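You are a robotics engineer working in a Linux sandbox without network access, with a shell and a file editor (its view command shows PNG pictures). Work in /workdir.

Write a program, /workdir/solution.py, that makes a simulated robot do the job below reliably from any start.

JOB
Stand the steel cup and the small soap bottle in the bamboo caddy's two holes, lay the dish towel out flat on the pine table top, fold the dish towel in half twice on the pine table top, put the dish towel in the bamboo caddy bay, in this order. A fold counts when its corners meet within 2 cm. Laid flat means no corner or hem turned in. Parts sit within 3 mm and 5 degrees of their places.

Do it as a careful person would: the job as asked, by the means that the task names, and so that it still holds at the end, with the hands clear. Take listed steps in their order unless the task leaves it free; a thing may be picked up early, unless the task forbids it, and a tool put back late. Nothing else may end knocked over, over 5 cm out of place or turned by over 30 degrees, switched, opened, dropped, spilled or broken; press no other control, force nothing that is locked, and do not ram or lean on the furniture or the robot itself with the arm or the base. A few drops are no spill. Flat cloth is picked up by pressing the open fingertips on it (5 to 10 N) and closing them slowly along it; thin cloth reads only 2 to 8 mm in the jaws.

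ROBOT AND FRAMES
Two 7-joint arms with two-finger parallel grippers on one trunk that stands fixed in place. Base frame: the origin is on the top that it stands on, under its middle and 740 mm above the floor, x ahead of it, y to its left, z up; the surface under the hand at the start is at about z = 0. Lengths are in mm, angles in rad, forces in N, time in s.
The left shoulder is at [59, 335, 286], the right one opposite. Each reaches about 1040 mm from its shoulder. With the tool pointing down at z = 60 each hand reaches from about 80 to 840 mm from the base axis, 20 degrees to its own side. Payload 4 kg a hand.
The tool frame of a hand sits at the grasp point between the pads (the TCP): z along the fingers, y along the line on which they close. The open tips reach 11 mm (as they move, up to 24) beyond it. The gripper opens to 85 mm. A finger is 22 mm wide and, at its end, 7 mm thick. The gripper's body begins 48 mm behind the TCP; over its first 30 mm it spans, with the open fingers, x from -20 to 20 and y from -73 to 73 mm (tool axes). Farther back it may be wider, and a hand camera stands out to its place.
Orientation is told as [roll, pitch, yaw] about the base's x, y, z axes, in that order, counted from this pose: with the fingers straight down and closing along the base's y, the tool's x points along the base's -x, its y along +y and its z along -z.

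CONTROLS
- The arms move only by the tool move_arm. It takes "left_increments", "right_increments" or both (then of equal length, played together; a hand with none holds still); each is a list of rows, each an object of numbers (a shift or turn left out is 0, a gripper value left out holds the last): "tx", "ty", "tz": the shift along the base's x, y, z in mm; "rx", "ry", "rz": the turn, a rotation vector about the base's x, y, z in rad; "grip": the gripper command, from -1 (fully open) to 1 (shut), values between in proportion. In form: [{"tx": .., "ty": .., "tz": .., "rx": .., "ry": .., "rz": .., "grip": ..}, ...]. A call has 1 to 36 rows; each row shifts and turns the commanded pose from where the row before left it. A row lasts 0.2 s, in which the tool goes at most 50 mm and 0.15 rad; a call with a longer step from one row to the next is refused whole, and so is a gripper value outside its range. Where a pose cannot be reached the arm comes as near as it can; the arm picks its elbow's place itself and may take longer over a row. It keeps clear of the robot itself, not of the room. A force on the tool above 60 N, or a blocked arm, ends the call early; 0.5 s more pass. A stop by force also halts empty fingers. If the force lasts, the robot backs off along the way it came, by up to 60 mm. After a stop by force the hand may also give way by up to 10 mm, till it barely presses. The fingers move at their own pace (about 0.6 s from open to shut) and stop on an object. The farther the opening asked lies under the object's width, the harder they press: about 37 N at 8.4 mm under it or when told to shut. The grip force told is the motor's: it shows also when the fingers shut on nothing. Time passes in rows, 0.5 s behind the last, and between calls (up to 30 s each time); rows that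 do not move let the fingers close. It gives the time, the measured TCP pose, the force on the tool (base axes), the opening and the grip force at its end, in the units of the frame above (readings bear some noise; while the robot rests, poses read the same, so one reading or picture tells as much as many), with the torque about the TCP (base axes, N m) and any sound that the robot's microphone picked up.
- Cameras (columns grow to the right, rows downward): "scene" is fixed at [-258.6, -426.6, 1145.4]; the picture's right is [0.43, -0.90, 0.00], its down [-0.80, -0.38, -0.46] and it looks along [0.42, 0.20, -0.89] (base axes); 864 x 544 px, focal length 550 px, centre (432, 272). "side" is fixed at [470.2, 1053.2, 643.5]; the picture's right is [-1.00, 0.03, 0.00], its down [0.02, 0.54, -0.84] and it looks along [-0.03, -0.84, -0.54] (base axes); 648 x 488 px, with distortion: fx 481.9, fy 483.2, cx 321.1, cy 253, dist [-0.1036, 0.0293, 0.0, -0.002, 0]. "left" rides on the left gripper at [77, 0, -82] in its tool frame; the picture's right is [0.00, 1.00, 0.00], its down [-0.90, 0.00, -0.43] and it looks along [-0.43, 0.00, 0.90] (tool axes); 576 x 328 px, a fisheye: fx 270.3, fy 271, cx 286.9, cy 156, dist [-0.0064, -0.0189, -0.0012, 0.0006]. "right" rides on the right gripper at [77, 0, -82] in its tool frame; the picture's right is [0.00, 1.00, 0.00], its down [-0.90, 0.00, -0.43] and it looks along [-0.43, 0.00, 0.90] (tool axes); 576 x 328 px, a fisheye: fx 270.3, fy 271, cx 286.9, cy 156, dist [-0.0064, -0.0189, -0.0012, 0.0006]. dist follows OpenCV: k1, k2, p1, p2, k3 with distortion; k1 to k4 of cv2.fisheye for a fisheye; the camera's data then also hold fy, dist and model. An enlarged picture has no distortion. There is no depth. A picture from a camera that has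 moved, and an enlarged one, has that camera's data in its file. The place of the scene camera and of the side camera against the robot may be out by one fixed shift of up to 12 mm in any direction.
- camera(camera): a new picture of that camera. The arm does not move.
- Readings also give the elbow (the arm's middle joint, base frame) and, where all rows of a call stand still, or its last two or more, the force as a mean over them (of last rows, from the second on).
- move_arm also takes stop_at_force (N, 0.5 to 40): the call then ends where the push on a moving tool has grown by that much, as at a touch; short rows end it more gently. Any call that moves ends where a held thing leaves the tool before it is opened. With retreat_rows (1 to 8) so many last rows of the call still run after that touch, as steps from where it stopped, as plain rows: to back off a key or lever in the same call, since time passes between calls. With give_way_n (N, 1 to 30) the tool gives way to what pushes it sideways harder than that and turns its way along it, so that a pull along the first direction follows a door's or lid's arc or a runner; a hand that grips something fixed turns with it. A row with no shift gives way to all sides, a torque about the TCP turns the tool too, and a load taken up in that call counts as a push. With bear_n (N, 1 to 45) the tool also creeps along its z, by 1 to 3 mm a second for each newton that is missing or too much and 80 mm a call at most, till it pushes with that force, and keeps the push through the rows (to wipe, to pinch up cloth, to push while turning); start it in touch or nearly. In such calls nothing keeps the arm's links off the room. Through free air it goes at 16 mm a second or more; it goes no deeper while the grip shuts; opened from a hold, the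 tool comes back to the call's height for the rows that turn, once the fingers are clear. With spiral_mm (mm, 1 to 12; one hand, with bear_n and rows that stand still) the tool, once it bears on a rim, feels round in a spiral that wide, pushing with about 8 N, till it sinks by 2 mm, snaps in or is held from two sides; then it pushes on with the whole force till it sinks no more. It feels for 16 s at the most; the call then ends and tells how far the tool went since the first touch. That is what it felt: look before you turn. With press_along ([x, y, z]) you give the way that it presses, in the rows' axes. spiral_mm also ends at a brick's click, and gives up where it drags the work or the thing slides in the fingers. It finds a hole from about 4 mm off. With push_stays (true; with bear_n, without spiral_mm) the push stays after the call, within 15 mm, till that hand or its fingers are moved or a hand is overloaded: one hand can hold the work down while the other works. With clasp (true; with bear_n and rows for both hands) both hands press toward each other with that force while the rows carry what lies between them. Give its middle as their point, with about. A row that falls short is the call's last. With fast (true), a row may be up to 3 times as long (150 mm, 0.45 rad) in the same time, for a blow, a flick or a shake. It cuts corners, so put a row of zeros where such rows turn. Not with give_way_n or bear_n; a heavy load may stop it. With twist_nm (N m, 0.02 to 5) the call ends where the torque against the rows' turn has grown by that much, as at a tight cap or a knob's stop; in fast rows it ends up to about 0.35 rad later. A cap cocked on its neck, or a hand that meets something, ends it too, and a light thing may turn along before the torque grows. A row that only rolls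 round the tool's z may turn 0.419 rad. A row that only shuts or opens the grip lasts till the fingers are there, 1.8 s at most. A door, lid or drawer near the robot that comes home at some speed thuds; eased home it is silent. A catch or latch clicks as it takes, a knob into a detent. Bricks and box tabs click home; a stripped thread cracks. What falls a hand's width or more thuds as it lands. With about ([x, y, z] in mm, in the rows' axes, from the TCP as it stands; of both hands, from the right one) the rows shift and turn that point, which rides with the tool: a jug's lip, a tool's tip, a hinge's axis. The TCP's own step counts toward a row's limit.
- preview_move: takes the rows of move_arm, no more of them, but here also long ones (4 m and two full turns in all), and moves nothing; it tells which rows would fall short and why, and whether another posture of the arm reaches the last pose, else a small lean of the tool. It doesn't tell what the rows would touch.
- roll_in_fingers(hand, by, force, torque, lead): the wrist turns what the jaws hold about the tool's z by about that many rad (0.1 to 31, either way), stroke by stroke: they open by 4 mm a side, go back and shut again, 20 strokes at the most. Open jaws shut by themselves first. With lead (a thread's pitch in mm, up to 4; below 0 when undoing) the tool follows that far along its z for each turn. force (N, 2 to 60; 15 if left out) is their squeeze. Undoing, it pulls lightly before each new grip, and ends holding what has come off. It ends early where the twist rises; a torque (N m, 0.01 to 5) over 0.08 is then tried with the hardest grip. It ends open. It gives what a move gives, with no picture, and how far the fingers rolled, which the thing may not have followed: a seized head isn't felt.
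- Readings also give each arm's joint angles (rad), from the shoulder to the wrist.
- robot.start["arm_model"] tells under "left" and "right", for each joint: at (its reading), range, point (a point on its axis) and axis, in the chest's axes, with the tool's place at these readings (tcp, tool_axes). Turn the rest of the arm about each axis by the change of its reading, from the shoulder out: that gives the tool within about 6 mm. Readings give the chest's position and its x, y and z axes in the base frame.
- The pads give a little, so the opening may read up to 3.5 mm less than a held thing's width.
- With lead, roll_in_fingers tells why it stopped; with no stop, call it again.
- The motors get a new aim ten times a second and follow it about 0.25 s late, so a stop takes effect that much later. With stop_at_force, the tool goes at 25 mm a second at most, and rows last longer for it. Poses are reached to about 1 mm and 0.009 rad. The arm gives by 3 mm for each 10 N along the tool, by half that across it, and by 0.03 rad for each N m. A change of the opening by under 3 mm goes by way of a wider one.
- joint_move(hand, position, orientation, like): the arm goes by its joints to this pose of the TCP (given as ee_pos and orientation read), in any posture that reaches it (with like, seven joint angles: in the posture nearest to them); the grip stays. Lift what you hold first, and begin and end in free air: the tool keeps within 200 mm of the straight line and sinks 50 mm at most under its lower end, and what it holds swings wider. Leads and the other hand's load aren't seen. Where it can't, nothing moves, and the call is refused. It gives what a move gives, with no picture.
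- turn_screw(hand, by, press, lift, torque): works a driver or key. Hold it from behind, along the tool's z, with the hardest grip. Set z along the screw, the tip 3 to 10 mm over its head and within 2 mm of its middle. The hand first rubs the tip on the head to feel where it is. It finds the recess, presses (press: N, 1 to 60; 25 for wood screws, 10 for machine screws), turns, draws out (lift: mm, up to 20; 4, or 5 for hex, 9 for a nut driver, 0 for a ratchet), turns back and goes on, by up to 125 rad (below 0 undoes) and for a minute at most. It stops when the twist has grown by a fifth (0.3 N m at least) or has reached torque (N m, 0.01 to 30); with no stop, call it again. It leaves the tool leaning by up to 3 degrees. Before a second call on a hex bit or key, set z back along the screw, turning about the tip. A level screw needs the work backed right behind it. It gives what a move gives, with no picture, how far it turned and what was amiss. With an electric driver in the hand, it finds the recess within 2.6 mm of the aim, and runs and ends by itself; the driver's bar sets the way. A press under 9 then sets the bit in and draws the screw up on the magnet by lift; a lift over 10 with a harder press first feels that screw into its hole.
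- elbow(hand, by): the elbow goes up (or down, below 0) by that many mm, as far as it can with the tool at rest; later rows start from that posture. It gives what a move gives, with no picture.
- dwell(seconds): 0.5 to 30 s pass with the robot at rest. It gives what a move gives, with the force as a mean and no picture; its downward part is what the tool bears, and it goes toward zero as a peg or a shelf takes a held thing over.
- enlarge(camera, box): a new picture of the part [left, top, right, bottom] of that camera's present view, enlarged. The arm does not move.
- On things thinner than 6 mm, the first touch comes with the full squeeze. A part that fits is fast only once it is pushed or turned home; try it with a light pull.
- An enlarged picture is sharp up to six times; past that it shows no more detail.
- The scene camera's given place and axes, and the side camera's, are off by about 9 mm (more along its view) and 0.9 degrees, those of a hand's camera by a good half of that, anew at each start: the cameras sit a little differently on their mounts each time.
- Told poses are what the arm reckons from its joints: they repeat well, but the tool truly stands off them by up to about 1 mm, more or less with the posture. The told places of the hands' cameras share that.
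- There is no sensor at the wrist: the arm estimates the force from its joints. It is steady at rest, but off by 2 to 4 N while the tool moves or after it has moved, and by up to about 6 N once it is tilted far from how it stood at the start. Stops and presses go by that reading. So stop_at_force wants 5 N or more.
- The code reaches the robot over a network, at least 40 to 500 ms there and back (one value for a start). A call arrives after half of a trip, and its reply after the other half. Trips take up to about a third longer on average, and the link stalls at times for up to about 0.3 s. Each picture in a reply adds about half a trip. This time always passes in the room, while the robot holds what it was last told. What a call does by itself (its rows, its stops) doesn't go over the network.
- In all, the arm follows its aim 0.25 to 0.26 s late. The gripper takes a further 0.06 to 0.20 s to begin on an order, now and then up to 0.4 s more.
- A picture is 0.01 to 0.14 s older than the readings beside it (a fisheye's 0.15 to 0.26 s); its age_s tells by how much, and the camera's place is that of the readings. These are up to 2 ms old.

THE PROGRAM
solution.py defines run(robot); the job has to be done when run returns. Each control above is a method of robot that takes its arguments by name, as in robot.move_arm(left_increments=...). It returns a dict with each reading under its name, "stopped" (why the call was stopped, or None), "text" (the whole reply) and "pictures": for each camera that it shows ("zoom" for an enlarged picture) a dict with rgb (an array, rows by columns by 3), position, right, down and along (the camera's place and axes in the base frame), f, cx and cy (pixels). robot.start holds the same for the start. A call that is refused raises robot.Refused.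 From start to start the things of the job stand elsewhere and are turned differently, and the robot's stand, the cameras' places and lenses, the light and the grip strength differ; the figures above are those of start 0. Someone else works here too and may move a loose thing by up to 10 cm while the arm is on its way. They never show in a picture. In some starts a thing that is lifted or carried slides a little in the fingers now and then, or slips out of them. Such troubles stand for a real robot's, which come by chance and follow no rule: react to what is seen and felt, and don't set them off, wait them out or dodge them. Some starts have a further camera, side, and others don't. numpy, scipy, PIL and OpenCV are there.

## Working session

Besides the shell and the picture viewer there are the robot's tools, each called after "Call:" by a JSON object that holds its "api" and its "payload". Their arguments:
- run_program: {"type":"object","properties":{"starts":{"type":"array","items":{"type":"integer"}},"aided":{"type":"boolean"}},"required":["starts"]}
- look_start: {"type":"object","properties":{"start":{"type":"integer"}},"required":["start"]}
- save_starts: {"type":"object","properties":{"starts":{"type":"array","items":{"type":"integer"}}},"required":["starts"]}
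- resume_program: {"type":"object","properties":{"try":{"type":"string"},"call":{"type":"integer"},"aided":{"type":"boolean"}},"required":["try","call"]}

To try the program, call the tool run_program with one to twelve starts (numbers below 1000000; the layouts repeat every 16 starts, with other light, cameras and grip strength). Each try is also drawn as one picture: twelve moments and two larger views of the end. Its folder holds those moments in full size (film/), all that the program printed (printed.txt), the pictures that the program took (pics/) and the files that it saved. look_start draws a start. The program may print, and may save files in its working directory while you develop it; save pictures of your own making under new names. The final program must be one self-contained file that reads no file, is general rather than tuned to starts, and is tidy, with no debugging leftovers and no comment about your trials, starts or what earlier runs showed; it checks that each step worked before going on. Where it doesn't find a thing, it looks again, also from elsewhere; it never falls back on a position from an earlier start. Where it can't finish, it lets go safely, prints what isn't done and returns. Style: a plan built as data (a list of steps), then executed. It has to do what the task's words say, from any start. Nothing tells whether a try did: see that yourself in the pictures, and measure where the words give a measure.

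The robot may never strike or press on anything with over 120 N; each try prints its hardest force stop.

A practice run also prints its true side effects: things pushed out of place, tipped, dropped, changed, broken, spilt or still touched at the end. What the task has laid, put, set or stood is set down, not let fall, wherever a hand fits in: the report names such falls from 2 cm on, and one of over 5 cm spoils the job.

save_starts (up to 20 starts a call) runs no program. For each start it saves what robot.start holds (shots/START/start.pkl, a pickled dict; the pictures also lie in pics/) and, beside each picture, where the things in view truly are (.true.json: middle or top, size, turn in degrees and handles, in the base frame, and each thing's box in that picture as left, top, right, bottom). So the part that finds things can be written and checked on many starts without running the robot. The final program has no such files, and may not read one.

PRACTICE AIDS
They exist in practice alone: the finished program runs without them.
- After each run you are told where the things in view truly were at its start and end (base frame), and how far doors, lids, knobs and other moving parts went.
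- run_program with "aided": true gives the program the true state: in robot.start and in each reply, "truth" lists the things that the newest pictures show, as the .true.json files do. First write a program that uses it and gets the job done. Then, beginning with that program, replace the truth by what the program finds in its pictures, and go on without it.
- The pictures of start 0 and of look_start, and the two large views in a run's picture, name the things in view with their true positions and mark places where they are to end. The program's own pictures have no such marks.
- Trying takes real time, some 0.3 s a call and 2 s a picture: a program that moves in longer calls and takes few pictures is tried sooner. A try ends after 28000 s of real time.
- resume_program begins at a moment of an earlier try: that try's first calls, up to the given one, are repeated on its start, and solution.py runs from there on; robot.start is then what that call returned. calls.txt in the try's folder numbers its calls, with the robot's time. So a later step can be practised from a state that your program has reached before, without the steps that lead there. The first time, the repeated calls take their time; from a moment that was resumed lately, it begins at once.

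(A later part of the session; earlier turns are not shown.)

```bash
cd /workdir; cat dev/p4_cloth.py dev/p5_eyes.py dev/p6_vessel.py
```

```text
# ---------------------------------------------------------------- seeing the towel

TOWEL_LENGTH, TOWEL_WIDTH = 411.0, 291.0
STRIPE_INSETS, STRIPE_HALF, STRIPE_PITCH = (21.0, 34.0), 7.0, 59.0


@dataclass
class Corner:
    """A corner of the towel; `long` and `short` run along its hems, and `blunt` of its point is missing."""
    p: np.ndarray
    long: np.ndarray
    short: np.ndarray
    score: float = 0.0
    blunt: float = 0.0
    sharp: float = 0.0


class Cloth:
    """The towel as seen from above: maps of where it is, and of its white stripes."""

    def __init__(self, views, room, z=2.0):
        self.grid = grid = Grid((60, room.right), (room.back + 12, room.right + 1260), 1.5)
        cover, white, core, weight = np.zeros((4,) + grid.xy.shape[:2], np.float32)
        for view in views:
            yellow, strength, _ = tints(view.rgb)
            free = view.read(cv2.erode(view.free(), np.ones((5, 5)), borderValue=0), grid.level(z))
            free = (free > 0.99) * np.maximum(-unit(grid.level(z) - view.position)[..., 2], 0) ** 4
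            free = (free / np.maximum(view.position[2], 50) ** 2).astype(np.float32)
            pale = ramp(strength, 0.75, 0.45)
            yellow = yellow + 0.15 * ramp(blur(view.rgb[..., 1], 0.8), 215, 240)
            cover += free * view.read(ramp(yellow - 0.02 - 0.16 * ramp(strength, 0.45, 1.1), -0.04, 0.08), grid.level(z))
            white += free * view.read(pale, grid.level(z))
            core += free * view.read(ramp(yellow, 0.25, 0.35) * (1 - pale), grid.level(z))
            weight += free
        self.seen = (weight > 0).astype(np.float32)
        cover, white, core = (layer / np.maximum(weight, 1e-12) for layer in (cover, white, core))
        core = ndimage.binary_opening(core > 0.5, np.ones((3, 3)))
        between = cv2.morphologyEx(core.astype(np.uint8), cv2.MORPH_CLOSE, (disc(12, grid.step) > 0).astype(np.uint8))
        cover = np.maximum(cover, between * (white > 0.3))
        near = cv2.distanceTransform((~core).astype(np.uint8), cv2.DIST_L2, 3) * grid.step < 18
        labels, count = ndimage.label(ndimage.binary_opening((cover > 0.5) & near, np.ones((3, 3))))
        sizes = np.bincount(labels[core], minlength=count + 1)[1:]
        self.mask = ndimage.binary_fill_holes(labels == 1 + np.argmax(sizes)) if count else labels > 0
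        self.area = self.mask.sum() * grid.step ** 2
        self.share = self.area / (TOWEL_LENGTH * TOWEL_WIDTH)
        self.cover = np.where(ndimage.binary_erosion(self.mask, iterations=2), 1,
                              cover * ndimage.binary_dilation(self.mask, iterations=2)).astype(np.float32)
        self.white = white * self.cover

    def middle(self):
        return self.grid.xy[self.mask].mean(axis=0)

    def outline(self):
        contour = max(cv2.findContours(self.mask.astype(np.uint8), cv2.RETR_EXTERNAL, cv2.CHAIN_APPROX_NONE)[0], key=len)
        return self.grid.place(contour[:, 0, ::-1])

    def cut_off(self):
        """The points of the outline beyond which nothing was seen."""
        outline = self.outline()
        inside = outline[:, 0] < self.grid.xy[-1, 0, 0] - 20
        return outline[inside & (self.grid.read(cv2.erode(self.seen, np.ones((7, 7))), outline) < 0.5)]

    def around(self, place, radius):
        return self.mask & (np.linalg.norm(self.grid.xy - place, axis=-1) < radius)

    def grain(self, region):
        """The direction in which the stripes mostly run in a region."""
        inside = region & ndimage.binary_erosion(self.mask, iterations=3)
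        along_x, along_y = (slope[inside] for slope in np.gradient(blur(self.white, 1.5)))
        return across(toward(np.angle(((along_x + 1j * along_y) ** 2).sum()) / 2))

    def tips(self):
        """The pointed places of the outline, each taken for a corner."""
        outline, tips = self.outline(), []
        crowd = self.grid.read(cv2.filter2D(self.cover, -1, disc(24, self.grid.step)), outline)
        pointed = (crowd < 0.42) & (crowd <= ndimage.minimum_filter1d(crowd, 25, mode="wrap"))
        for tip, share in sorted(zip(outline[pointed], crowd[pointed]), key=lambda pair: pair[1]):
            if all(dist(tip, other.p) > 25 for other in tips):
                near = self.around(tip, 50)
                inward, long = self.grid.xy[near].mean(axis=0) - tip, self.grain(near)
                long, short = (np.copysign(1, way @ inward) * way for way in (long, across(long)))
                corner = self.squared(tip, long, short)
                tips.append(corner if dist(corner.p, tip) < 25 else Corner(tip, long, short))
                tips[-1].sharp = float(0.42 - share)
        return tips

    def hems(self):
        """Pairs of tips, the left one first, each with a merit that tells how like the ends of a long hem they look."""
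        found = []
        for pair in combinations(sorted(self.tips(), key=lambda tip: -tip.p[1]), 2):
            span = pair[1].p - pair[0].p
            excess, ends = np.linalg.norm(span) - TOWEL_LENGTH - 10, []
            merit = -max(excess / 17, -excess / 150)
            for tip, long in zip(pair, (unit(span), -unit(span))):
                agrees = max(tip.long @ long, 0) ** 2
                merit += agrees * (1 + 3 * tip.score) + 3 * tip.sharp
                short = np.copysign(1, across(long) @ (tip.long + tip.short)) * across(long)
                ends.append(tip if agrees > 0.75 else Corner(tip.p, long, short))
            if np.linalg.norm(span) > 220:
                found.append((merit, ends))
        return found

    def sides(self, way=-LEFT):
        """The four outermost tips, as two pairs that share a long side and run this way, the pair on its right first."""
        outline, long = self.outline(), self.grain(self.mask)
        long = long * np.copysign(1, long @ way)
        return [[self.squared(outline[np.argmin(outline @ (along + short))], along, short) for along in (long, -long)]
                for short in (across(long), -across(long))]

    def squared(self, tip, long, short):
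        """The corner in which the two edges beside a tip meet, scored by the stripes next to it."""
        outline, lines = self.outline(), []
        off = outline - tip
        for along, aside in ((long, short), (short, long)):
            points = outline[(off @ along > 24) & (off @ along < 85) & (np.abs(off @ aside) < 0.5 * (off @ along) + 8)]
            if len(points) >= 10:
                line = cv2.fitLine(points.astype(np.float32), cv2.DIST_HUBER, 0, 0.01, 0.01)[:, 0].astype(float)
                lines.append((line[2:], line[:2] * np.sign(line[:2] @ along)))
        if len(lines) < 2 or abs(lines[0][1] @ lines[1][1]) > 0.6:
            return Corner(tip, long, short)
        (a, long), (b, short) = lines
        p = a + long * ((b - a) @ across(short)) / (long @ across(short))
        blunt = ((outline - p) @ unit(long + short))[np.linalg.norm(outline - p, axis=1) < 60].min(initial=60)
        score = max(self.striped(p, long, short, inset + shift, 112)
                    for inset in STRIPE_INSETS for shift in (-3, -1.5, 0, 1.5, 3))
        return Corner(p, long, short, score, float(blunt))

    def striped(self, p, long, short, inset, depth):
        """How well the stripes beside a corner match those of a hem that lies flat, from 0 to 1."""
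        u, v = np.arange(14, 42, 3.0), np.arange(1, depth, 1.0)
        white = self.grid.read(self.white, p + u[:, None, None] * long + v[:, None] * short).mean(axis=0)
        wanted = np.abs((v - inset + STRIPE_PITCH / 2) % STRIPE_PITCH - STRIPE_PITCH / 2) < STRIPE_HALF
        return float(np.minimum(white, wanted).sum() / np.maximum(white, wanted).sum())

    def spine(self, inset):
        """The points at which the flat towel's middle line is `inset` from its ends; it runs along a stripe's edge."""
        ends = [(a.p + b.p) / 2 for a, b in zip(*self.sides())]
        along = unit(ends[1] - ends[0])
        ahead, u, v = across(along), np.arange(-18, 19, 3.0), np.arange(-29, 30.0)

        def stripe_from(place):
            white = self.grid.read(self.white, place + u[:, None, None] * along + v[:, None] * ahead).mean(axis=0)
            return np.angle(white @ np.exp(2j * np.pi * v / STRIPE_PITCH)) * STRIPE_PITCH / (2 * np.pi)

        middle = np.mean([self.edge_at(np.mean(ends, axis=0), way) for way in (ahead, -ahead)], axis=0)
        beside = np.copysign(np.ptp(STRIPE_INSETS) / 2, stripe_from(middle))
        note("spine", np.round([stripe_from(p) for p in (middle, ends[0] + inset * along, ends[1] - inset * along)], 1))  # dev
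        return [p + (stripe_from(p) - beside) * ahead for p in (ends[0] + inset * along, ends[1] - inset * along)]

    def edge_at(self, place, outward):
        """Where the outline crosses the line through a place, farthest in this direction."""
        outline = self.outline()
        off = outline - place
        return place + outward * (off @ outward)[np.abs(off @ across(outward)) < 10].max(initial=0.0)

    def shift_to(self, later, place, radius=45.0, most=14.0, stripes=False):
        """How the outline near a place, and the stripes if asked, have shifted in a later look; None if not found again."""
        if later.area < 300:
            return None
        shifts, misses = Grid((-most, -most), (most + 1, most + 1), 1.0).xy.reshape(-1, 2), []
        for then, now in ((self.mask, later.mask), (self.white > 0.5, later.white > 0.5))[:1 + stripes]:
            points = self.grid.xy[then ^ ndimage.binary_erosion(then)]
            points = points[np.linalg.norm(points - place, axis=1) < radius]
            points = points[later.grid.read(cv2.erode(later.seen, np.ones((9, 9))), points) > 0.5]
            away = ndimage.distance_transform_edt(now == ndimage.binary_erosion(now), later.grid.step)
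            misses += [later.grid.read(np.minimum(away, 8).astype(np.float32), point + shifts) for point in points]
        if len(misses) < 12:
            return np.zeros(2)
        misses = np.mean(misses, axis=0) + 0.5 * np.linalg.norm(shifts, axis=1) / most
        return shifts[np.argmin(misses)] if misses.min() < 4.5 else None

    def box(self):
        """The middle, the length and the width of the smallest rectangle round the towel, and the direction of its length."""
        middle, size, angle = cv2.minAreaRect(self.outline().astype(np.float32))
        along = toward(np.radians(angle + 90 * (size[1] > size[0])))
        return np.array(middle), max(size), min(size), along * np.copysign(1, -along[1])

    def lag(self, corner):
        """How far from a folded towel's end the top layer's first stripe stops or bends; the layer below has its own elsewhere."""
        u, v = np.arange(0, 76.0), np.arange(4, 56.0)
        white = self.grid.read(self.white, corner.p + u[:, None, None] * corner.long + v[:, None] * corner.short)
        stripe = white[48:].mean(axis=0)
        alike = np.minimum(white, stripe).sum(axis=1) / np.maximum(np.maximum(white, stripe).sum(axis=1), 1)
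        return float(u[:48][alike[:48] < 0.55].max(initial=0))
# ---------------------------------------------------------------- looking

HEADINGS = (0.0, 0.5, -0.5, 1.0, -1.0, 1.5, -1.5, 2.0, -2.0)


class Eyes:
    """Takes pictures with the hands' cameras."""

    def __init__(self, body):
        self.body = body
        self.offsets = {hand: [] for hand in HANDS}
        height, width = body.robot.start["pictures"]["left"]["rgb"].shape[:2]
        self.box = [(width - height) // 2, 0, (width + height) // 2, height]

    def picture(self, hand):
        body, offsets = self.body, self.offsets[hand]
        view = View(body.robot.enlarge(camera=hand, box=self.box)["pictures"]["zoom"], gap=body.gap(hand))
        if len(offsets) < 3 and view.gap > FULL_GAP - 2:
            offset = mount_offset(view)
            if offset is not None:
                offsets.append(offset)
        view.mount(self.offset(hand))
        return view

    def first_views(self):
        """The hands' wide pictures from the start."""
        for hand in HANDS:
            self.picture(hand)
        return [View(self.body.robot.start["pictures"][hand], self.offset(hand), self.body.gap(hand)) for hand in HANDS]

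    def offset(self, hand):
        return np.median(self.offsets[hand], axis=0) if self.offsets[hand] else np.zeros(6)

    def look_round(self, hand, spot, height):
        """A picture from above, taken from the side that leaves the arm most at ease."""
        shoulder = self.body.chains[hand].points[1, :2]
        headings = sorted(np.arange(-np.pi, np.pi, np.pi / 8),
                          key=lambda h: abs(dist(spot - (0.3 * height + 170) * toward(h), shoulder) - 430))
        return self.look(hand, spot, height, headings[:8])

    def look(self, hand, spot, height, headings=HEADINGS):
        """A picture from above, with the spot in the middle of what the fingers leave free."""
        def poses():
            for tilt, z in ((0.0, height), (-0.25, height), (0.25, height), (0.0, 0.8 * height)):
                for heading in headings:
                    R = grip_frame(heading, CAMERA_TILT + tilt)
                    camera = at(spot - z * np.tan(0.29 + tilt) * toward(heading), z)
                    yield Pose(camera - R @ CAMERA_PLACE, R, FULL_GAP)

        if not self.body.go_to_any(hand, poses()):
            raise Trouble(f"the {hand} hand cannot look at {np.round(spot)}")
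        return self.picture(hand)


SEARCH_SPOTS = ((-330, 230), (-600, 130), (-120, 170), (-480, 330), (-330, 520), (-680, 260), (-330, 90))


class Site:
    """What is known of the room, the caddy and the vessels; SEARCH_SPOTS count from the room's corner."""

    def __init__(self, body, eyes):
        self.body, self.eyes = body, eyes
        self.caddy, self.empty, self.views = None, [CUP, BOTTLE], []
        self.places, self.lost_near = {}, {}

    def survey(self):
        """Finds the walls, then the caddy and the vessels."""
        body = self.body
        if not self.views:
            self.views = [(view, 4) for view in self.eyes.first_views()]
        self.views.append((View(body.robot.camera(camera="scene")["pictures"]["scene"]), 0.4))
        walls = find_walls(self.views)
        if None in walls:
            raise Trouble("the walls behind the table do not show")
        body.room = Room(walls[0] - 12, walls[1] + 15)
        for hand, chain in body.chains.items():
            body.room.put(hand + " pillar", chain.points[1], chain.points[1, 2] + 55, rounding=50)
        views = self.search(lambda: self.caddy and len(self.places) == 2)
        walls = find_walls(self.views + [(view, 8) for view in views])
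        body.room.back, body.room.right = walls[0] - 8, walls[1] + 8
        self.inspect_caddy()

    def search(self, found, near=()):
        """Looks from place after place for the caddy and for the vessels that are missing, till `found()`."""
        room, views = self.body.room, []
        for spot in [*near, *(np.add(spot, (room.back, room.right)) for spot in SEARCH_SPOTS)]:
            try:
                views.append(self.eyes.look_round("right", spot, 360))
            except Trouble:
                continue
            for vessel in self.empty:
                place = None if vessel in self.places else find_vessel(views[-1], vessel, room)
                if place is not None:
                    self.note_vessel(vessel, place)
            if not self.caddy:
                self.note_caddy(find_caddy(views))
            if found():
                return views
        missing = [vessel.name for vessel in self.empty if vessel not in self.places] + ["caddy"] * (not self.caddy)
        raise Trouble("not found: " + ", ".join(missing))

    def note_vessel(self, vessel, place, foot=0.0):
        if place is None:
            self.lost_near[vessel] = self.places.pop(vessel)
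        else:
            self.places[vessel] = place
            self.body.room.put(vessel.name, place, foot + vessel.height, rounding=vessel.radius)

    def note_caddy(self, caddy):
        if caddy:
            self.caddy = caddy
            self.body.room.put("caddy", caddy.middle, CADDY_TOP, CADDY_HALF, toward(caddy.yaw))
            for vessel in {CUP, BOTTLE} - set(self.empty):
                self.note_vessel(vessel, caddy.place(vessel.hole), CADDY_FLOOR)

    def locate(self, vessel):
        if vessel not in self.places:
            self.search(lambda: vessel in self.places, [self.lost_near[vessel]])
            self.inspect_caddy()
        return self.places[vessel]

    def confirm_in_hole(self, vessel):
        """Looks whether a vessel stands in its hole."""
        self.empty.remove(vessel)
        self.note_caddy(self.caddy)
        try:
            view, hole = self.inspect_caddy(), self.caddy.place(vessel.hole)
            seen = fit_vessel(view, vessel, hole, 9, CADDY_FLOOR)
            note("confirm", vessel.name, seen is not None and seen - hole)  # dev
            if seen is None or dist(seen, hole) > 6:
                raise Trouble(f"the {vessel.name} is not in its hole")
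        except Trouble:
            self.empty.append(vessel)
            self.note_vessel(vessel, None)
            raise

    def inspect_caddy(self):
        """Takes the caddy's exact place afresh; gives the picture that shows it."""
        for local, height in (((-110, 0), 280), ((-40, 0), 380), ((-100, 0), 330), ((40, 0), 400)):
            view = self.eyes.look_round("right", self.caddy.place(local), height)
            caddy = fit_caddy(view, self.caddy, self.empty)
            if not caddy:
                self.note_caddy(find_caddy([view], None if len(self.empty) == 2 else self.caddy.yaw))
                caddy = fit_caddy(view, self.caddy, self.empty)
            if caddy:
                self.note_caddy(caddy)
                return view
        raise Trouble("the caddy's edges do not show")
# ---------------------------------------------------------------- standing the cup and the bottle in the caddy

LOW_CARRY, SWUNG_CARRY, HIGH_CARRY, HOVER = 58.0, 74.0, 140.0, 38.0
LEANS = (0.0, 0.3, -0.3, 0.6, 0.9, -0.6)


@dataclass
class Hold:
    """How the hand stands to an upright vessel."""
    vessel: Vessel
    heading: float
    lean: float

    def pose(self, xy, foot, gap=None):
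        return Pose(at(xy, foot + self.vessel.grip_height), grip_frame(self.heading, self.lean), gap)

    def over(self, xy, foot=0.0, gap=None):
        return self.pose(xy, foot + self.vessel.height - self.vessel.grip_height + HOVER, gap)

    def taking(self, xy, height=SWUNG_CARRY):
        return [self.over(xy, 0, FULL_GAP), self.pose(xy, 0), self.pose(xy, height, 0)]

    def placing(self, xy, height=SWUNG_CARRY):
        return [self.pose(xy, height, 0), self.pose(xy, CADDY_FLOOR),
                self.pose(xy, CADDY_FLOOR, 2 * self.vessel.radius + 16), self.over(xy, CADDY_FLOOR)]

    def load(self):
        """A ball round the vessel's lower part, in the tool's frame."""
        return np.r_[-(self.vessel.grip_height - 20) * grip_frame(0, self.lean)[2], self.vessel.radius + 7]


class Porter:
    """Stands the vessels in their holes."""

    def __init__(self, site):
        self.site, self.body, self.eyes, self.hand = site, site.body, site.eyes, "right"

    def merit(self, path):
        return self.body.best_posture(self.hand, path[:1], path[1:])[0]

    def holds(self, vessel, lean, path):
        """The few holds with which the arm has most room for a path, each with its merit."""
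        holds = [Hold(vessel, heading, lean) for heading in np.arange(-np.pi, np.pi, np.pi / 12)]
        rated = [(self.merit(path(hold)), hold) for hold in holds]
        rated.sort(key=lambda entry: abs(entry[1].heading + 0.4) - min(entry[0], 18))
        return [entry for entry in rated[:6] if entry[0] > 2]

    def arc(self, start, end, vessel):
        """A pose between two others, on an arc round the shoulder; None if the vessel would not pass there."""
        shoulder, between = self.body.chains[self.hand].points[1, :2], blend(start, end, 2)[0]
        radius = (dist(start.p[:2], shoulder) + dist(end.p[:2], shoulder)) / 2
        between.p[:2] = shoulder + radius * unit(between.p[:2] - shoulder)
        feet = np.array([[pose.p] for pose in densify([start, between, end], 15)])
        feet[..., 2] += vessel.radius - vessel.grip_height
        return between if self.body.room.clearance(feet, np.array([vessel.radius]), vessel.name).min() > 10 else None

    def plan(self, vessel, place, hole):
        """The holds at both ends and the level way between them; no way where the arm has to change its posture."""
        best = (0, None)
        for lean in LEANS:
            pairs = list(product(self.holds(vessel, lean, lambda hold: hold.taking(place)),
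                                 self.holds(vessel, lean, lambda hold: hold.placing(hole))))
            pairs.sort(key=lambda pair: abs(pair[0][1].heading - pair[1][1].heading))
            for (first_merit, first), (last_merit, last) in pairs[:8]:
                options = [(min(first_merit, last_merit, 18) / 2, (first, [], last))]
                for height in (LOW_CARRY, HIGH_CARRY):
                    taking, placing = first.taking(place, height), last.placing(hole, height)
                    between = self.arc(taking[-1], placing[0], vessel)
                    if between:
                        merit = self.merit([*taking, between, *placing])
                        options.append((merit, (first, [taking[-1], between, placing[0]], last)))
                        break
                best = max(best, *options, key=lambda option: option[0])
                if best[0] >= 12:
                    return best[1]
        if best[1] is None:
            raise Trouble(f"the {vessel.name} is out of reach")
        return best[1]

    def stand(self, vessel):
        """Takes a vessel to its hole and looks whether it stands in it."""
        body, site = self.body, self.site
        place, hole = site.locate(vessel), site.caddy.place(vessel.hole)
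        body.target = vessel.name
        first, way, last = self.plan(vessel, place, hole)
        try:
            place = self.grasp(first, place, [*way, *last.placing(hole)] if way else first.taking(place)[2:])
            self.carry(first, way, last, hole)
            self.insert(last, hole)
        except Trouble:
            if self.holds_fast(vessel) and dist(body.pose(self.hand).p, first.pose(place, 0).p) > 8:
                self.carry(last, [], first, place)
                body.move({self.hand: [first.pose(place, -8)]}, stride=5, stop_at_force=6)
            raise
        finally:
            self.let_go(first)
        site.confirm_in_hole(vessel)

    def holds_fast(self, vessel):
        return abs(self.body.gap(self.hand) - 2 * vessel.radius + 1) < 4

    def grasp(self, hold, place, later):
        """Grips the vessel after a close look at it; gives its exact place."""
        body, hand, vessel = self.body, self.hand, hold.vessel
        body.reach(hand, [hold.over(place, 0, FULL_GAP)], [hold.pose(place, 0), *later])
        seen = fit_vessel(self.eyes.picture(hand), vessel, place, 24)
        self.site.note_vessel(vessel, seen)
        if seen is None or dist(seen, place) > 9:
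            raise Trouble(f"the {vessel.name} has moved")
        body.move({hand: [hold.over(seen)]})
        stopped = body.move({hand: [hold.pose(seen, 0)]}, stride=10, stop_at_force=8)
        self.site.note_vessel(vessel, None)
        if stopped:
            raise Trouble(f"the hand met something on its way down to the {vessel.name}")
        body.set_gap([hand], 0)
        if not self.holds_fast(vessel):
            raise Trouble(f"the fingers missed the {vessel.name}")
        return seen

    def carry(self, first, way, last, goal):
        """Lifts the vessel and brings it over the goal, along the level way if there is one."""
        body, hand, vessel = self.body, self.hand, first.vessel
        body.move({hand: [body.pose(hand).at_height(way[0].p[2] if way else vessel.grip_height + SWUNG_CARRY)]}, stride=20)
        if way:
            body.move({hand: way[1:]}, stride=30)
        else:
            body.chains[hand].load = first.load()
            body.reach(hand, [last.pose(goal, SWUNG_CARRY)], [last.pose(goal, LOW_CARRY)])
            body.chains[hand].load = NO_LOAD
        body.move({hand: [last.pose(goal, LOW_CARRY)]}, stride=25, rest=1)
        if not self.holds_fast(vessel):
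            raise Trouble(f"the {vessel.name} slipped out")

    def insert(self, hold, hole):
        """Lowers the vessel till it touches, and feels for the hole if it stands on the rim."""
        body, hand = self.body, self.hand

        def on_rim():
            return body.pose(hand).p[2] - hold.vessel.grip_height > CADDY_TOP - 12

        body.move({hand: [hold.pose(hole, -4)]}, stride=5, stop_at_force=6)
        if on_rim():
            body.play({hand: [STILL] * 3}, bear_n=8, spiral_mm=7, press_along=[0, 0, -1])
            body.move({hand: [body.pose(hand).at_height(hold.vessel.grip_height - 4)]}, stride=5, stop_at_force=6)
        if on_rim():
            raise Trouble(f"the {hold.vessel.name} does not go into its hole")

    def let_go(self, hold):
        """Opens the fingers and lifts them clear of the vessel."""
        body, hand = self.body, self.hand
        body.chains[hand].load = NO_LOAD
        if body.gap(hand) < 2 * hold.vessel.radius + 10:
            body.set_gap([hand], 2 * hold.vessel.radius + 16)
        here = body.pose(hand)
        body.move({hand: [here.at_height(max(here.p[2], hold.over(here.p, CADDY_FLOOR).p[2]))]}, stride=20)
        body.set_gap([hand], FULL_GAP)
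        body.target = None
```

```bash
cd /workdir; cat dev/devlib.py dev/dv.py dev/e29.py dev/e38.py; cat tmp/m12.py; cat dev/mock.py; cat tmp/fs.py tmp/ov.py tmp/raw.py; head -12 dev/p8_v2.py | head -3; grep -n "INTO_BAY =" -A1 dev/p8_v*.py
```

```text
import pickle, time
SQ=[124,0,452,328]
class Dev:
    """wraps robot: keeps truth and logs"""
    def __init__(s,robot):
        s.r=robot; s.start=robot.start; s.Refused=robot.Refused; s.th={}; s.shots=[]; s.log=[]; s.tag=''; s.t=0; s.last=robot.start
        s.note(robot.start)
    def note(s,res):
        for t in res.get('truth') or []: s.th[t['name']]=t
    def __getattr__(s,name):
        f=getattr(s.r,name)
        def g(**kw):
            res=f(**kw); s.note(res)
            if 'time_s' in res: s.t=res['time_s']; s.last=res
            s.log.append(dict(name=name,kw=kw,tag=s.tag,state={a:b for a,b in res.items() if a not in('pictures','arm_model')}))
            if name in('camera','enlarge'):
                for k,p in res['pictures'].items():
                    q=dict(p); q['rgb']=cv2.imencode('.png',np.ascontiguousarray(p['rgb']))[1]
                    s.shots.append(dict(tag=s.tag,cam=kw['camera'],kind=name,pic=q,truth=res.get('truth'),t=s.t,
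                        state={a:b for a,b in s.last.items() if a not in('pictures','text','truth','arm_model')}))
            return res
        return g
    def save(s):
        pickle.dump(s.shots,open('shots.pkl','wb')); pickle.dump(s.log,open('log.pkl','wb'))
def say(b,tag,hands=HANDS):
    r=b.state
    print(tag,'t',r['time_s'],(r['stopped'] or '')[:60],*[f"| {h[0]} {r[h+'_ee_pos']} F{r[h+'_wrist_force']} g{r[h+'_finger_gap']} q{np.round(r[h+'_joint angles'],1).tolist()}" for h in hands],flush=True)

def note(*a):
    with open('notes.txt','a') as f: print(*a,file=f)
V=dict(fuss=1.7,inset2=74,bite3=Bite(46,54,3,1),off3=0,over2=7,face=1,scoop=30,bite2=Bite(50,58,3,1)); G={}
def own(): return np.array(G['d'].th['dish towel']['own_corners'])
def pairs():
    c=own(); pair=lambda i,j:round(dist(c[i],c[j])); return f'P {pair(0,1)} {pair(2,3)} ALL {max(pair(i,j) for i,j in combinations(range(4),2))}'
def ALL(): c=own(); return max(dist(c[i],c[j]) for i,j in combinations(range(4),2))
def watch(tag,*a):
    d=G['d']; extra=''
    if a and isinstance(a[0],Cloth): cl=a[0]; extra=f'A{cl.share:.2f} box{np.round(cl.box()[1:3])}'+(f' flaw{flaw(cl):.1f}' if cl.share>.8 else ''); tag='== '+tag
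    elif tag=='mid': extra=str(a)
    elif a: G['eyes'].picture(a[0])
    if d.shots: d.shots[-1]['tag']=tag.strip('= ')
    w=d.th.get('dish towel')
    note(tag,f'#{len(d.shots)-1} @{len(d.log)}',int(d.t),*(('|'.join(' '.join(map(str,p)) for p in own().astype(int)),'o',w['lies_open'],'top',int(w['top_z']),pairs()) if w else ()),extra)
def begin(robot):
    d=G['d']=Dev(robot)
    if 'rgb' not in d.start.get('pictures',{}).get('left',{}): d.start=dict(d.start,pictures={'left':{'rgb':np.zeros((328,576,3))}})
    b=Body(d); G['eyes']=eyes=Eyes(b); b.random=np.random.default_rng(int(abs(robot.start['left_ee_pos'][0])*10+robot.start['pictures']['left']['rgb'].sum()%1000) if 'pictures' in robot.start and 'left' in robot.start['pictures'] else 0)
    G['ch']=lambda *a:a[b.random.integers(len(a))]
    return d,b,Site(b,eyes)
def fake(site):
    d=G['d']; b=site.body
    if 'pine table top' not in d.th or 'dish towel' not in d.th: d.camera(camera='scene')
    T=np.array(d.th['pine table top']['top']); b.room=Room(T[0]+390,T[1]-612); site.empty=[]; site.note_caddy(Caddy(T[:2]+[60,-320],0.))
    for hand,chain in b.chains.items(): b.room.put(hand+' pillar',chain.points[1],chain.points[1,2]+55,rounding=50)
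def nudge(t,P,by,h='left'):
    b=t.body; S=Stower(t); t.park(other_hand(h)); S.anchor(h,P,np.array([0,1.])); f=b.force(h)[2]
    b.move({h:[b.pose(h).shifted(at(by,0))]},stride=3,rest=1); t.rise([h]); note('nudge',by,f)
def run(robot):
    d,b,site=begin(robot); t=ClothHands(site); S,F,W,P=Spreader(t),Folder(t),Stower(t),Porter(site); ch=G['ch']
    def attempt(f,n,*a):
        for k in range(n):
            try: f(*a); return True
            except Trouble as e:
                note('TROUBLE',f.__name__,e)
                if f.__name__ in('spread','once','twice','stow','nudge'): t.let_go()
    try:
        attempt(site.survey,2)
        for v in (CUP,BOTTLE): attempt(P.stand,3,v)
        t0=d.t; note('vessels',d.t,[v.name for v in site.empty]); _s=t.survey
        def survey(*a):
            if d.t>t0+520: raise TimeoutError
            return _s(*a)
        t.survey=survey
        while True:
            V.update(short1=ch(2,5),inset2=ch(78,90),lean2=ch((-.6,-.3,0.),(-.3,0.)),bite2=ch(Bite(46,54,3,1),Bite(52,60,3,1),Bite(49,57,2,.5)),scoop=ch(22,30)); note(V)
            if not attempt(S.spread,1): break
            if not attempt(F.once,1): continue
            watch('fold1',t.survey()); c=own()
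            if max(dist(c[0],c[1]),dist(c[2],c[3]))>32: continue
            if not attempt(F.twice,1): continue
            cl=t.survey(); watch('fold2',cl)
            if not is_packet(cl): continue
            m,_,_,out=cl.box(); attempt(nudge,1,t,m-40*out-[30,0],np.array(ch([0,10.],[0,10.],[8.,0],[-8.,0]))); watch('nudged',t.survey())
            if d.t<t0+200: continue
            if attempt(W.stow,1): watch('stow',t.survey()); print('ALL',round(ALL())); break
    except (Trouble,TimeoutError) as e: print('TROUBLE',repr(e)); note('END',e)
    finally: d.save()
def run(robot):
    d,b,site=begin(robot); fake(site); t=ClothHands(site); S,F=Spreader(t),Folder(t); W=Stower(t); ch=G['ch']
    def attempt(f,n,*a):
        for k in range(n):
            try: f(*a); return True
            except Trouble as e: note('TROUBLE',f.__name__,e); t.let_go()
    try:
        G['eyes'].first_views(); _s=t.survey; cap=[340]
        def survey(*a):
            if d.t>cap[0]: raise TimeoutError
            return _s(*a)
        t.survey=survey
        V.update(inset2=62,scoop=ch(26,34)); note({k:V[k] for k in 'scoop'.split()})
        if attempt(S.spread,1):
            cap[0]=9999
            if attempt(F.once,2):
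                watch('fold1',t.survey())
                if is_strip(t.survey()) and attempt(F.twice,2):
                    watch('fold2',t.survey())
                    if ALL()<80 and attempt(W.turn_round,1):
                        watch('turned',t.survey())
                        if attempt(W.stow,1): watch('stow',t.survey())
    except (Trouble,TimeoutError) as e: note('END',e)
    finally: d.save()
exec(open('/workdir/tmp/m9.py').read().split('for i,sg in')[0])
for i in map(int,sys.argv[1:]):
    m=Mock(i); d,b,site=begin(m); fake(site); t=ClothHands(site); H=t.home; Cloth=lambda *a:None; site.inspect_caddy=lambda:site.eyes.look_round('right',site.caddy.place((-110,0)),280); Eyes.picture=lambda s,h:None
    site.empty=[]; site.note_caddy(site.caddy); P=site.caddy.place(BAY_MIDDLE+[0,400])
    def at_(lo,hi,ax):
        def sv():
            t.cloth=Rect(b.room,lo,hi,ax); sp=t.cloth.middle(); t.park('right'); t.eyes.look('left',sp,410); return t.cloth
        t.survey=sv
    F=Folder(t); W=Stower(t); print('layout',i,H,end=' ')
    for name,f,lo,hi,ax in (('turn',W.turn_round,H+[125,0],H+[275,210],0),('stow',W.stow,P-[105,76],P+[105,76],1)):
        at_(lo,hi,ax); t0=m.t; s0=m.swings; c0=time.time()
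        try: r=f(); print(name,round(m.t-t0),m.swings-s0,f'cpu{time.time()-c0:.0f}',end=' | ',flush=True)
        except Trouble as e: print(name,"TROUBLE",e); break
    print()
import sys; sys.path.insert(0,'/workdir/dev')
from data import *
exec(open('/workdir/solution.py').read())
class Mock:
    class Refused(Exception): pass
    def __init__(s,i):
        s.start,s.th=start(i); s.start=dict(s.start,truth=list(s.th.values())); s.s={k:v for k,v in s.start.items() if k not in('pictures',)}; s.t=0; s.swings=0
        s.ch={h:Chain(s.start['arm_model'][h],np.array(s.start['chest position'])) for h in HANDS}
        for h in HANDS: s.put(h,np.array([s.s[h+'_joint angles']]))
    def put(s,h,q):
        _,_,p,R=s.ch[h].forward(q); s.s[h+'_joint angles']=q[0].tolist(); s.s[h+'_ee_pos']=p[0].tolist(); s.s[h+'_orientation']=Rotation.from_matrix(R[0]@np.diag([-1.,1,-1])).as_euler('xyz').tolist()
    def out(s,stopped=None): s.s['stopped']=stopped; s.s['time_s']=round(s.t,1); return dict(s.s)
    def move_arm(s,**kw):
        st=None
        for h in HANDS:
            rows=kw.get(h+'_increments') or []; assert len(rows)<=36; q=np.array([s.s[h+'_joint angles']]); _,_,p,R=s.ch[h].forward(q); p,R=p[0],R[0]
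            for r in rows:
                d=np.array([r.get(k,0) for k in('tx','ty','tz','rx','ry','rz')]); assert np.linalg.norm(d[:3])<=50*(3 if kw.get('fast') else 1) and np.linalg.norm(d[3:])<=.15*(3 if kw.get('fast') else 1),d
                p=p+d[:3]; R=turn(d[3:])@R; q,_=s.ch[h].solve(q,Pose(p,R),3)
                if 'grip' in r: s.s[h+'_finger_gap']=max((1-r['grip'])/2*85,2.0)
                if kw.get('stop_at_force') and p[2]+tip_reach(s.s[h+'_finger_gap'])*R[2,2]-8*abs(R[2,0])-(s.s[h+'_finger_gap']/2+5)*abs(R[2,1])<0: st='force'; break
            s.put(h,q)
        s.t+=0.2*max(len(kw.get(h+'_increments') or []) for h in HANDS)+0.8
        return s.out(st)
    def joint_move(s,hand,position,orientation,like): s.put(hand,np.array([like])); s.t+=4; s.swings+=1; return s.out()
    def enlarge(s,**kw): return dict(pictures={'zoom':dict(rgb=np.zeros((4,4,3),np.uint8),f=1,cx=0,cy=0,position=[0,0,0],right=[1,0,0],down=[0,1,0],along=[0,0,1])})
    camera=enlarge
def why(b,hand,path,later=()):
    ch=b.chains[hand]; q=ch.postures(path[0])
    if not len(q): print('  no posture'); return
    m=b.rate(hand,q,path,later); k=np.argmax(m); poses=densify([*path,*later]); tr,miss=ch.follow(q[k:k+1],poses); tr=tr[:,0]; g=b.gaps(hand,poses)
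    mid,r=ch.balls(tr,g); room=b.room.clearance(mid,r,b.target); i=np.argmin(room); P_,_,tc_,_=ch.forward(tr); os_=(SIDES[hand]*P_[:,3,1]-np.minimum(SIDES[hand]*tc_[:,1]-120,190)).min()
    per=[b.room.clearance(np.concatenate([mid[i:i+1,[j]*5]],1),r[[j]*5],b.target)[0] if j<len(r)-4 else 99 for j in range(len(r))]
    sl=ch.slack(tr); j=np.argmin(sl); jj=np.argmin(np.minimum(tr[j]-ch.low,ch.high-tr[j])-JOINT_MARGINS)
    print(f'  {hand} merit {m[k]:.0f} miss {miss[0]:.1f} room {room[i]:.0f} at {poses[i].p.round()} ball {np.argmin(per)} {mid[i,np.argmin(per)].round()} slack {600*sl[j]:.0f} j{jj+1} at {poses[j].p.round()} own {os_:.0f} mast {ball_gap(mid,r,MAST_BALLS[:,:3],MAST_BALLS[:,3]).min()-10:.0f} other {ball_gap(mid,r,*b.balls(other_hand(hand)))[:len(densify(path))].min()-10:.0f} q0 {q[k].round(1)}')
_choose=Body.choose
def choose(s,hand,plans,enough=20.):
    plans=list(plans); p=_choose(s,hand,plans,enough)
    if p is None:
        ms=[s.best_posture(hand,*pl[:2])[0] for pl in plans]; print()
        for k in np.argsort(ms)[::-1][:2]: why(s,hand,*plans[k][:2])
    return p
Body.choose=choose
_obj=Body.objection
def objection(s,poses):
    r=_obj(s,poses)
    if r=='the arms would meet':
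        B={h:s.balls(h) for h in HANDS}
        for h,way in poses.items(): B[h]=s.chains[h].balls(s.chains[h].follow(s.joints(h),way)[0][:,0],s.gaps(h,way))
        L,R=np.broadcast_arrays(B['left'][0],B['right'][0]); D=np.linalg.norm(L[:,:,None]-R[:,None],axis=-1)-B['left'][1][:,None]-B['right'][1]; k,i,j=np.unravel_index(D.argmin(),D.shape)
        print('\n  meet',k,'of',len(D),i,j,L[k,i].round(),R[k,j].round(),D.min().round(),D[0].min().round())
    return r
Body.objection=objection
import sys,re,glob,numpy as np
# fs.py run [starts]: compact fold log, corners relative to the bottom ones
for d in sorted(glob.glob(f'/workdir/runs/{sys.argv[1]}_start*')):
    s=d.split('start')[1]
    if len(sys.argv)>2 and s not in sys.argv[2:]: continue
    L=open(d+'/notes.txt').read().replace('np.float64','').splitlines(); print('---',s); stage=0; sp=[]; flat=None
    for l in L:
        m=re.match(r'(== )?(\w+) #(\d+) @(\d+) (\d+) ((?:-?\d+ -?\d+ -?\d+\|?){4}) o ([\d.]+) top (\d+) P (\d+) (\d+) ALL (\d+) ?(.*)',l)
        if not m:
            if l[0]=='{': print(re.sub(r'Bite\(depth=(\d+).*?\)',r'B\1',l).replace("'",''))
            elif l.startswith(('TROUB','END')): (sp.append if not stage else print)(l[:70])
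            elif l.startswith('pull'): sp.append('pull')
            elif l.startswith('lay'): sp.append('L'+str(l.count("'")//2))
            elif l.startswith(('scooped','X')): print('  ',l)
            continue
        tag=m[2]; c=np.array([p.split() for p in m[6].split('|')],int)
        if tag=='spread':
            if stage: stage=0; sp=[]
            f=re.search(r'flaw([\d.]+)',l); sp.append(f"#{m[3]}:{m[7]}"+(f" f{f[1]} z{c[:,2].tolist()}".replace(', ',',') if f else '')); flat=c; continue
        if tag in('mid','grip1') and not stage:
            stage=1; print(' '.join(sp)); sp=[]; o=np.argsort(flat[:,0]); nr,fr=o[:2],o[2:]; nl,nr_=nr[np.argsort(-flat[nr,1])]; fl,fr_=fr[np.argsort(-flat[fr,1])]; prev=flat
        if tag=='land2': stage=2
        if not stage or (tag=='mid' and stage<2) or tag in('hang1','opened','grip1','land2'): continue
        F=lambda a,b:f"({c[a,0]-c[b,0]:3d},{c[a,1]-c[b,1]:3d},z{c[a,2]:2d})"
        if tag=='land2': stage=2
        if stage<2: print(f"  {tag:7s}#{m[3]} L c{nl} mv({c[nl,0]-prev[nl,0]:3d},{c[nl,1]-prev[nl,1]:3d},z{c[nl,2]:2d}) top{F(fl,nl)} | R mv({c[nr_,0]-prev[nr_,0]:3d},{c[nr_,1]-prev[nr_,1]:3d},z{c[nr_,2]:2d}) top{F(fr_,nr_)} P {m[9]} {m[10]}",m[12][6:])
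        else: print(f"  {tag:7s}#{m[3]} a@({c[fl,0]:3d},{c[fl,1]:4d},z{c[fl,2]:2d}) b{F(nl,fl)} c{F(nr_,fl)} d{F(fr_,fl)} top {m[8]} ALL {m[11]}",m[12][6:] if m[1] else '')
        prev=c
        if tag=='fold1': stage=1.5
    if sp: print(' '.join(sp))
exec(open('/workdir/tmp/views.py').read())
# ov.py cols size half run[:tags] : rectified survey pictures round the true centre, with true corners
cols,size,half=map(int,sys.argv[1:4]); ims=[]
for a in sys.argv[4:]:
    r,_,tags=a.partition(':'); r=r.replace('.','_start'); sh=shots(r); vs={int(n.split()[1]):(v,w) for n,v,w in towel_views([r])}
    last=None
    for k,s in enumerate(sh):
        t=s['tag']; ok=(t in tags.split(',') or str(k) in tags.split(',') or t.replace('spread','s') in tags.split(',')) if tags else t[:4] in('spre','fold','stow')
        if not ok or k not in vs: continue
        v,w=vs[k]; c=np.array(w['own_corners']); mid=(np.minimum(c[:,:2].min(0),w['centre'][:2])+np.maximum(c[:,:2].max(0),w['centre'][:2]))/2 if w['lies_open']>.4 else np.array(w['centre'][:2]); G=Grid(mid-half,mid+half,2*half/size)
        acc=np.zeros(G.xy.shape[:2]+(3,),np.float32); wt=np.zeros(G.xy.shape[:2]+(1,),np.float32)
        for j in range(k,k-3,-1):
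            if j not in vs or np.abs(np.array(vs[j][1]['own_corners'])-c).max()>2 or vs[j][0].position[2]<250: break
            u=vs[j][0]; f=(u.read(u.free(),G.level(2))[...,None]>.99)*(wt==0); acc+=f*u.read(u.rgb,G.level(2)); wt+=f
        if not wt.any(): acc=v.read(v.rgb,G.level(2))
        im=np.clip(bgr(acc[::-1,::-1])*1.2,0,255).astype(np.uint8)[:size,:size].copy()
        P=lambda p:tuple((size-1-(np.asarray(p)[:2]-G.low)/G.step)[::-1].round().astype(int).tolist())
        for i,p in enumerate(c): cv2.circle(im,P(p),2,(255,0,0),-1); cv2.putText(im,str(i),P(p[:2]+[4,-4]),0,.5,(255,0,0),1)
        cv2.putText(im,f"{r.replace('_start','.')} {k} {t} {w['lies_open']}",(4,14),0,.45,(255,255,0),1); ims.append(im)
mont(ims,'/workdir/tmp/a.png',cols,size); print(len(ims))
import sys; sys.path.insert(0,'/workdir/dev')
from data import *
# raw.py cols size run[:tags] ...
cols,size=map(int,sys.argv[1:3]); ims=[]
for a in sys.argv[3:]:
    r,_,tags=a.partition(':'); r=r.replace('.','_start')
    for k,s in enumerate(shots(r)):
        if tags and s['tag'] not in tags.split(',') and str(k) not in tags.split(','): continue
        im=bgr(s['pic']['rgb']); im=cv2.resize(im,(size,int(size*im.shape[0]/im.shape[1])),interpolation=cv2.INTER_AREA); cv2.putText(im,f"{r.replace('_start','.')} {k} {s['tag']}",(4,16),0,.5,(255,255,0),1); ims.append(im)
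mont(ims,'/workdir/tmp/a.png',cols,size); print(len(ims))
# ---------------------------------------------------------------- folding the towel

END_BITE = Bite(50, 58, 3, 1)
dev/p8_v1.py:108:INTO_BAY = ((200, 55, SCOOP_SLOPE), (60, 58, 0.8), (-20, 45, 1.05), (-74, 30, 1.2))
dev/p8_v1.py-109-
--
dev/p8_v2.py:107:INTO_BAY = ((200, 55, SCOOP_SLOPE), (60, 58, 0.8), (-20, 45, 1.05), (-80, 28, 1.25))
dev/p8_v2.py-108-
--
dev/p8_v3.py:158:INTO_BAY = ((170, 52, SCOOP_SLOPE), (70, 55, 0.7), (0, 45, 0.9), (-52, 28, 1.12))
dev/p8_v3.py-159-
--
dev/p8_v4.py:123:INTO_BAY = ((170, 52, SCOOP_SLOPE), (70, 55, 0.7), (0, 45, 0.9), (-52, 28, 1.12))
dev/p8_v4.py-124-
--
dev/p8_v5.py:103:INTO_BAY = ((190, 56), (90, 62), (20, 56), (-32, 16))
dev/p8_v5.py-104-
--
dev/p8_v7.py:103:INTO_BAY = ((170, 130, 235, 1), (170, 0, 235, 1), (165, 0, 205, 1), (110, 0, 190, 1), (35, 0, 135, 1), (-35, 0, 72, 0.5), (-82, 0, 20, 0))
dev/p8_v7.py-104-
```

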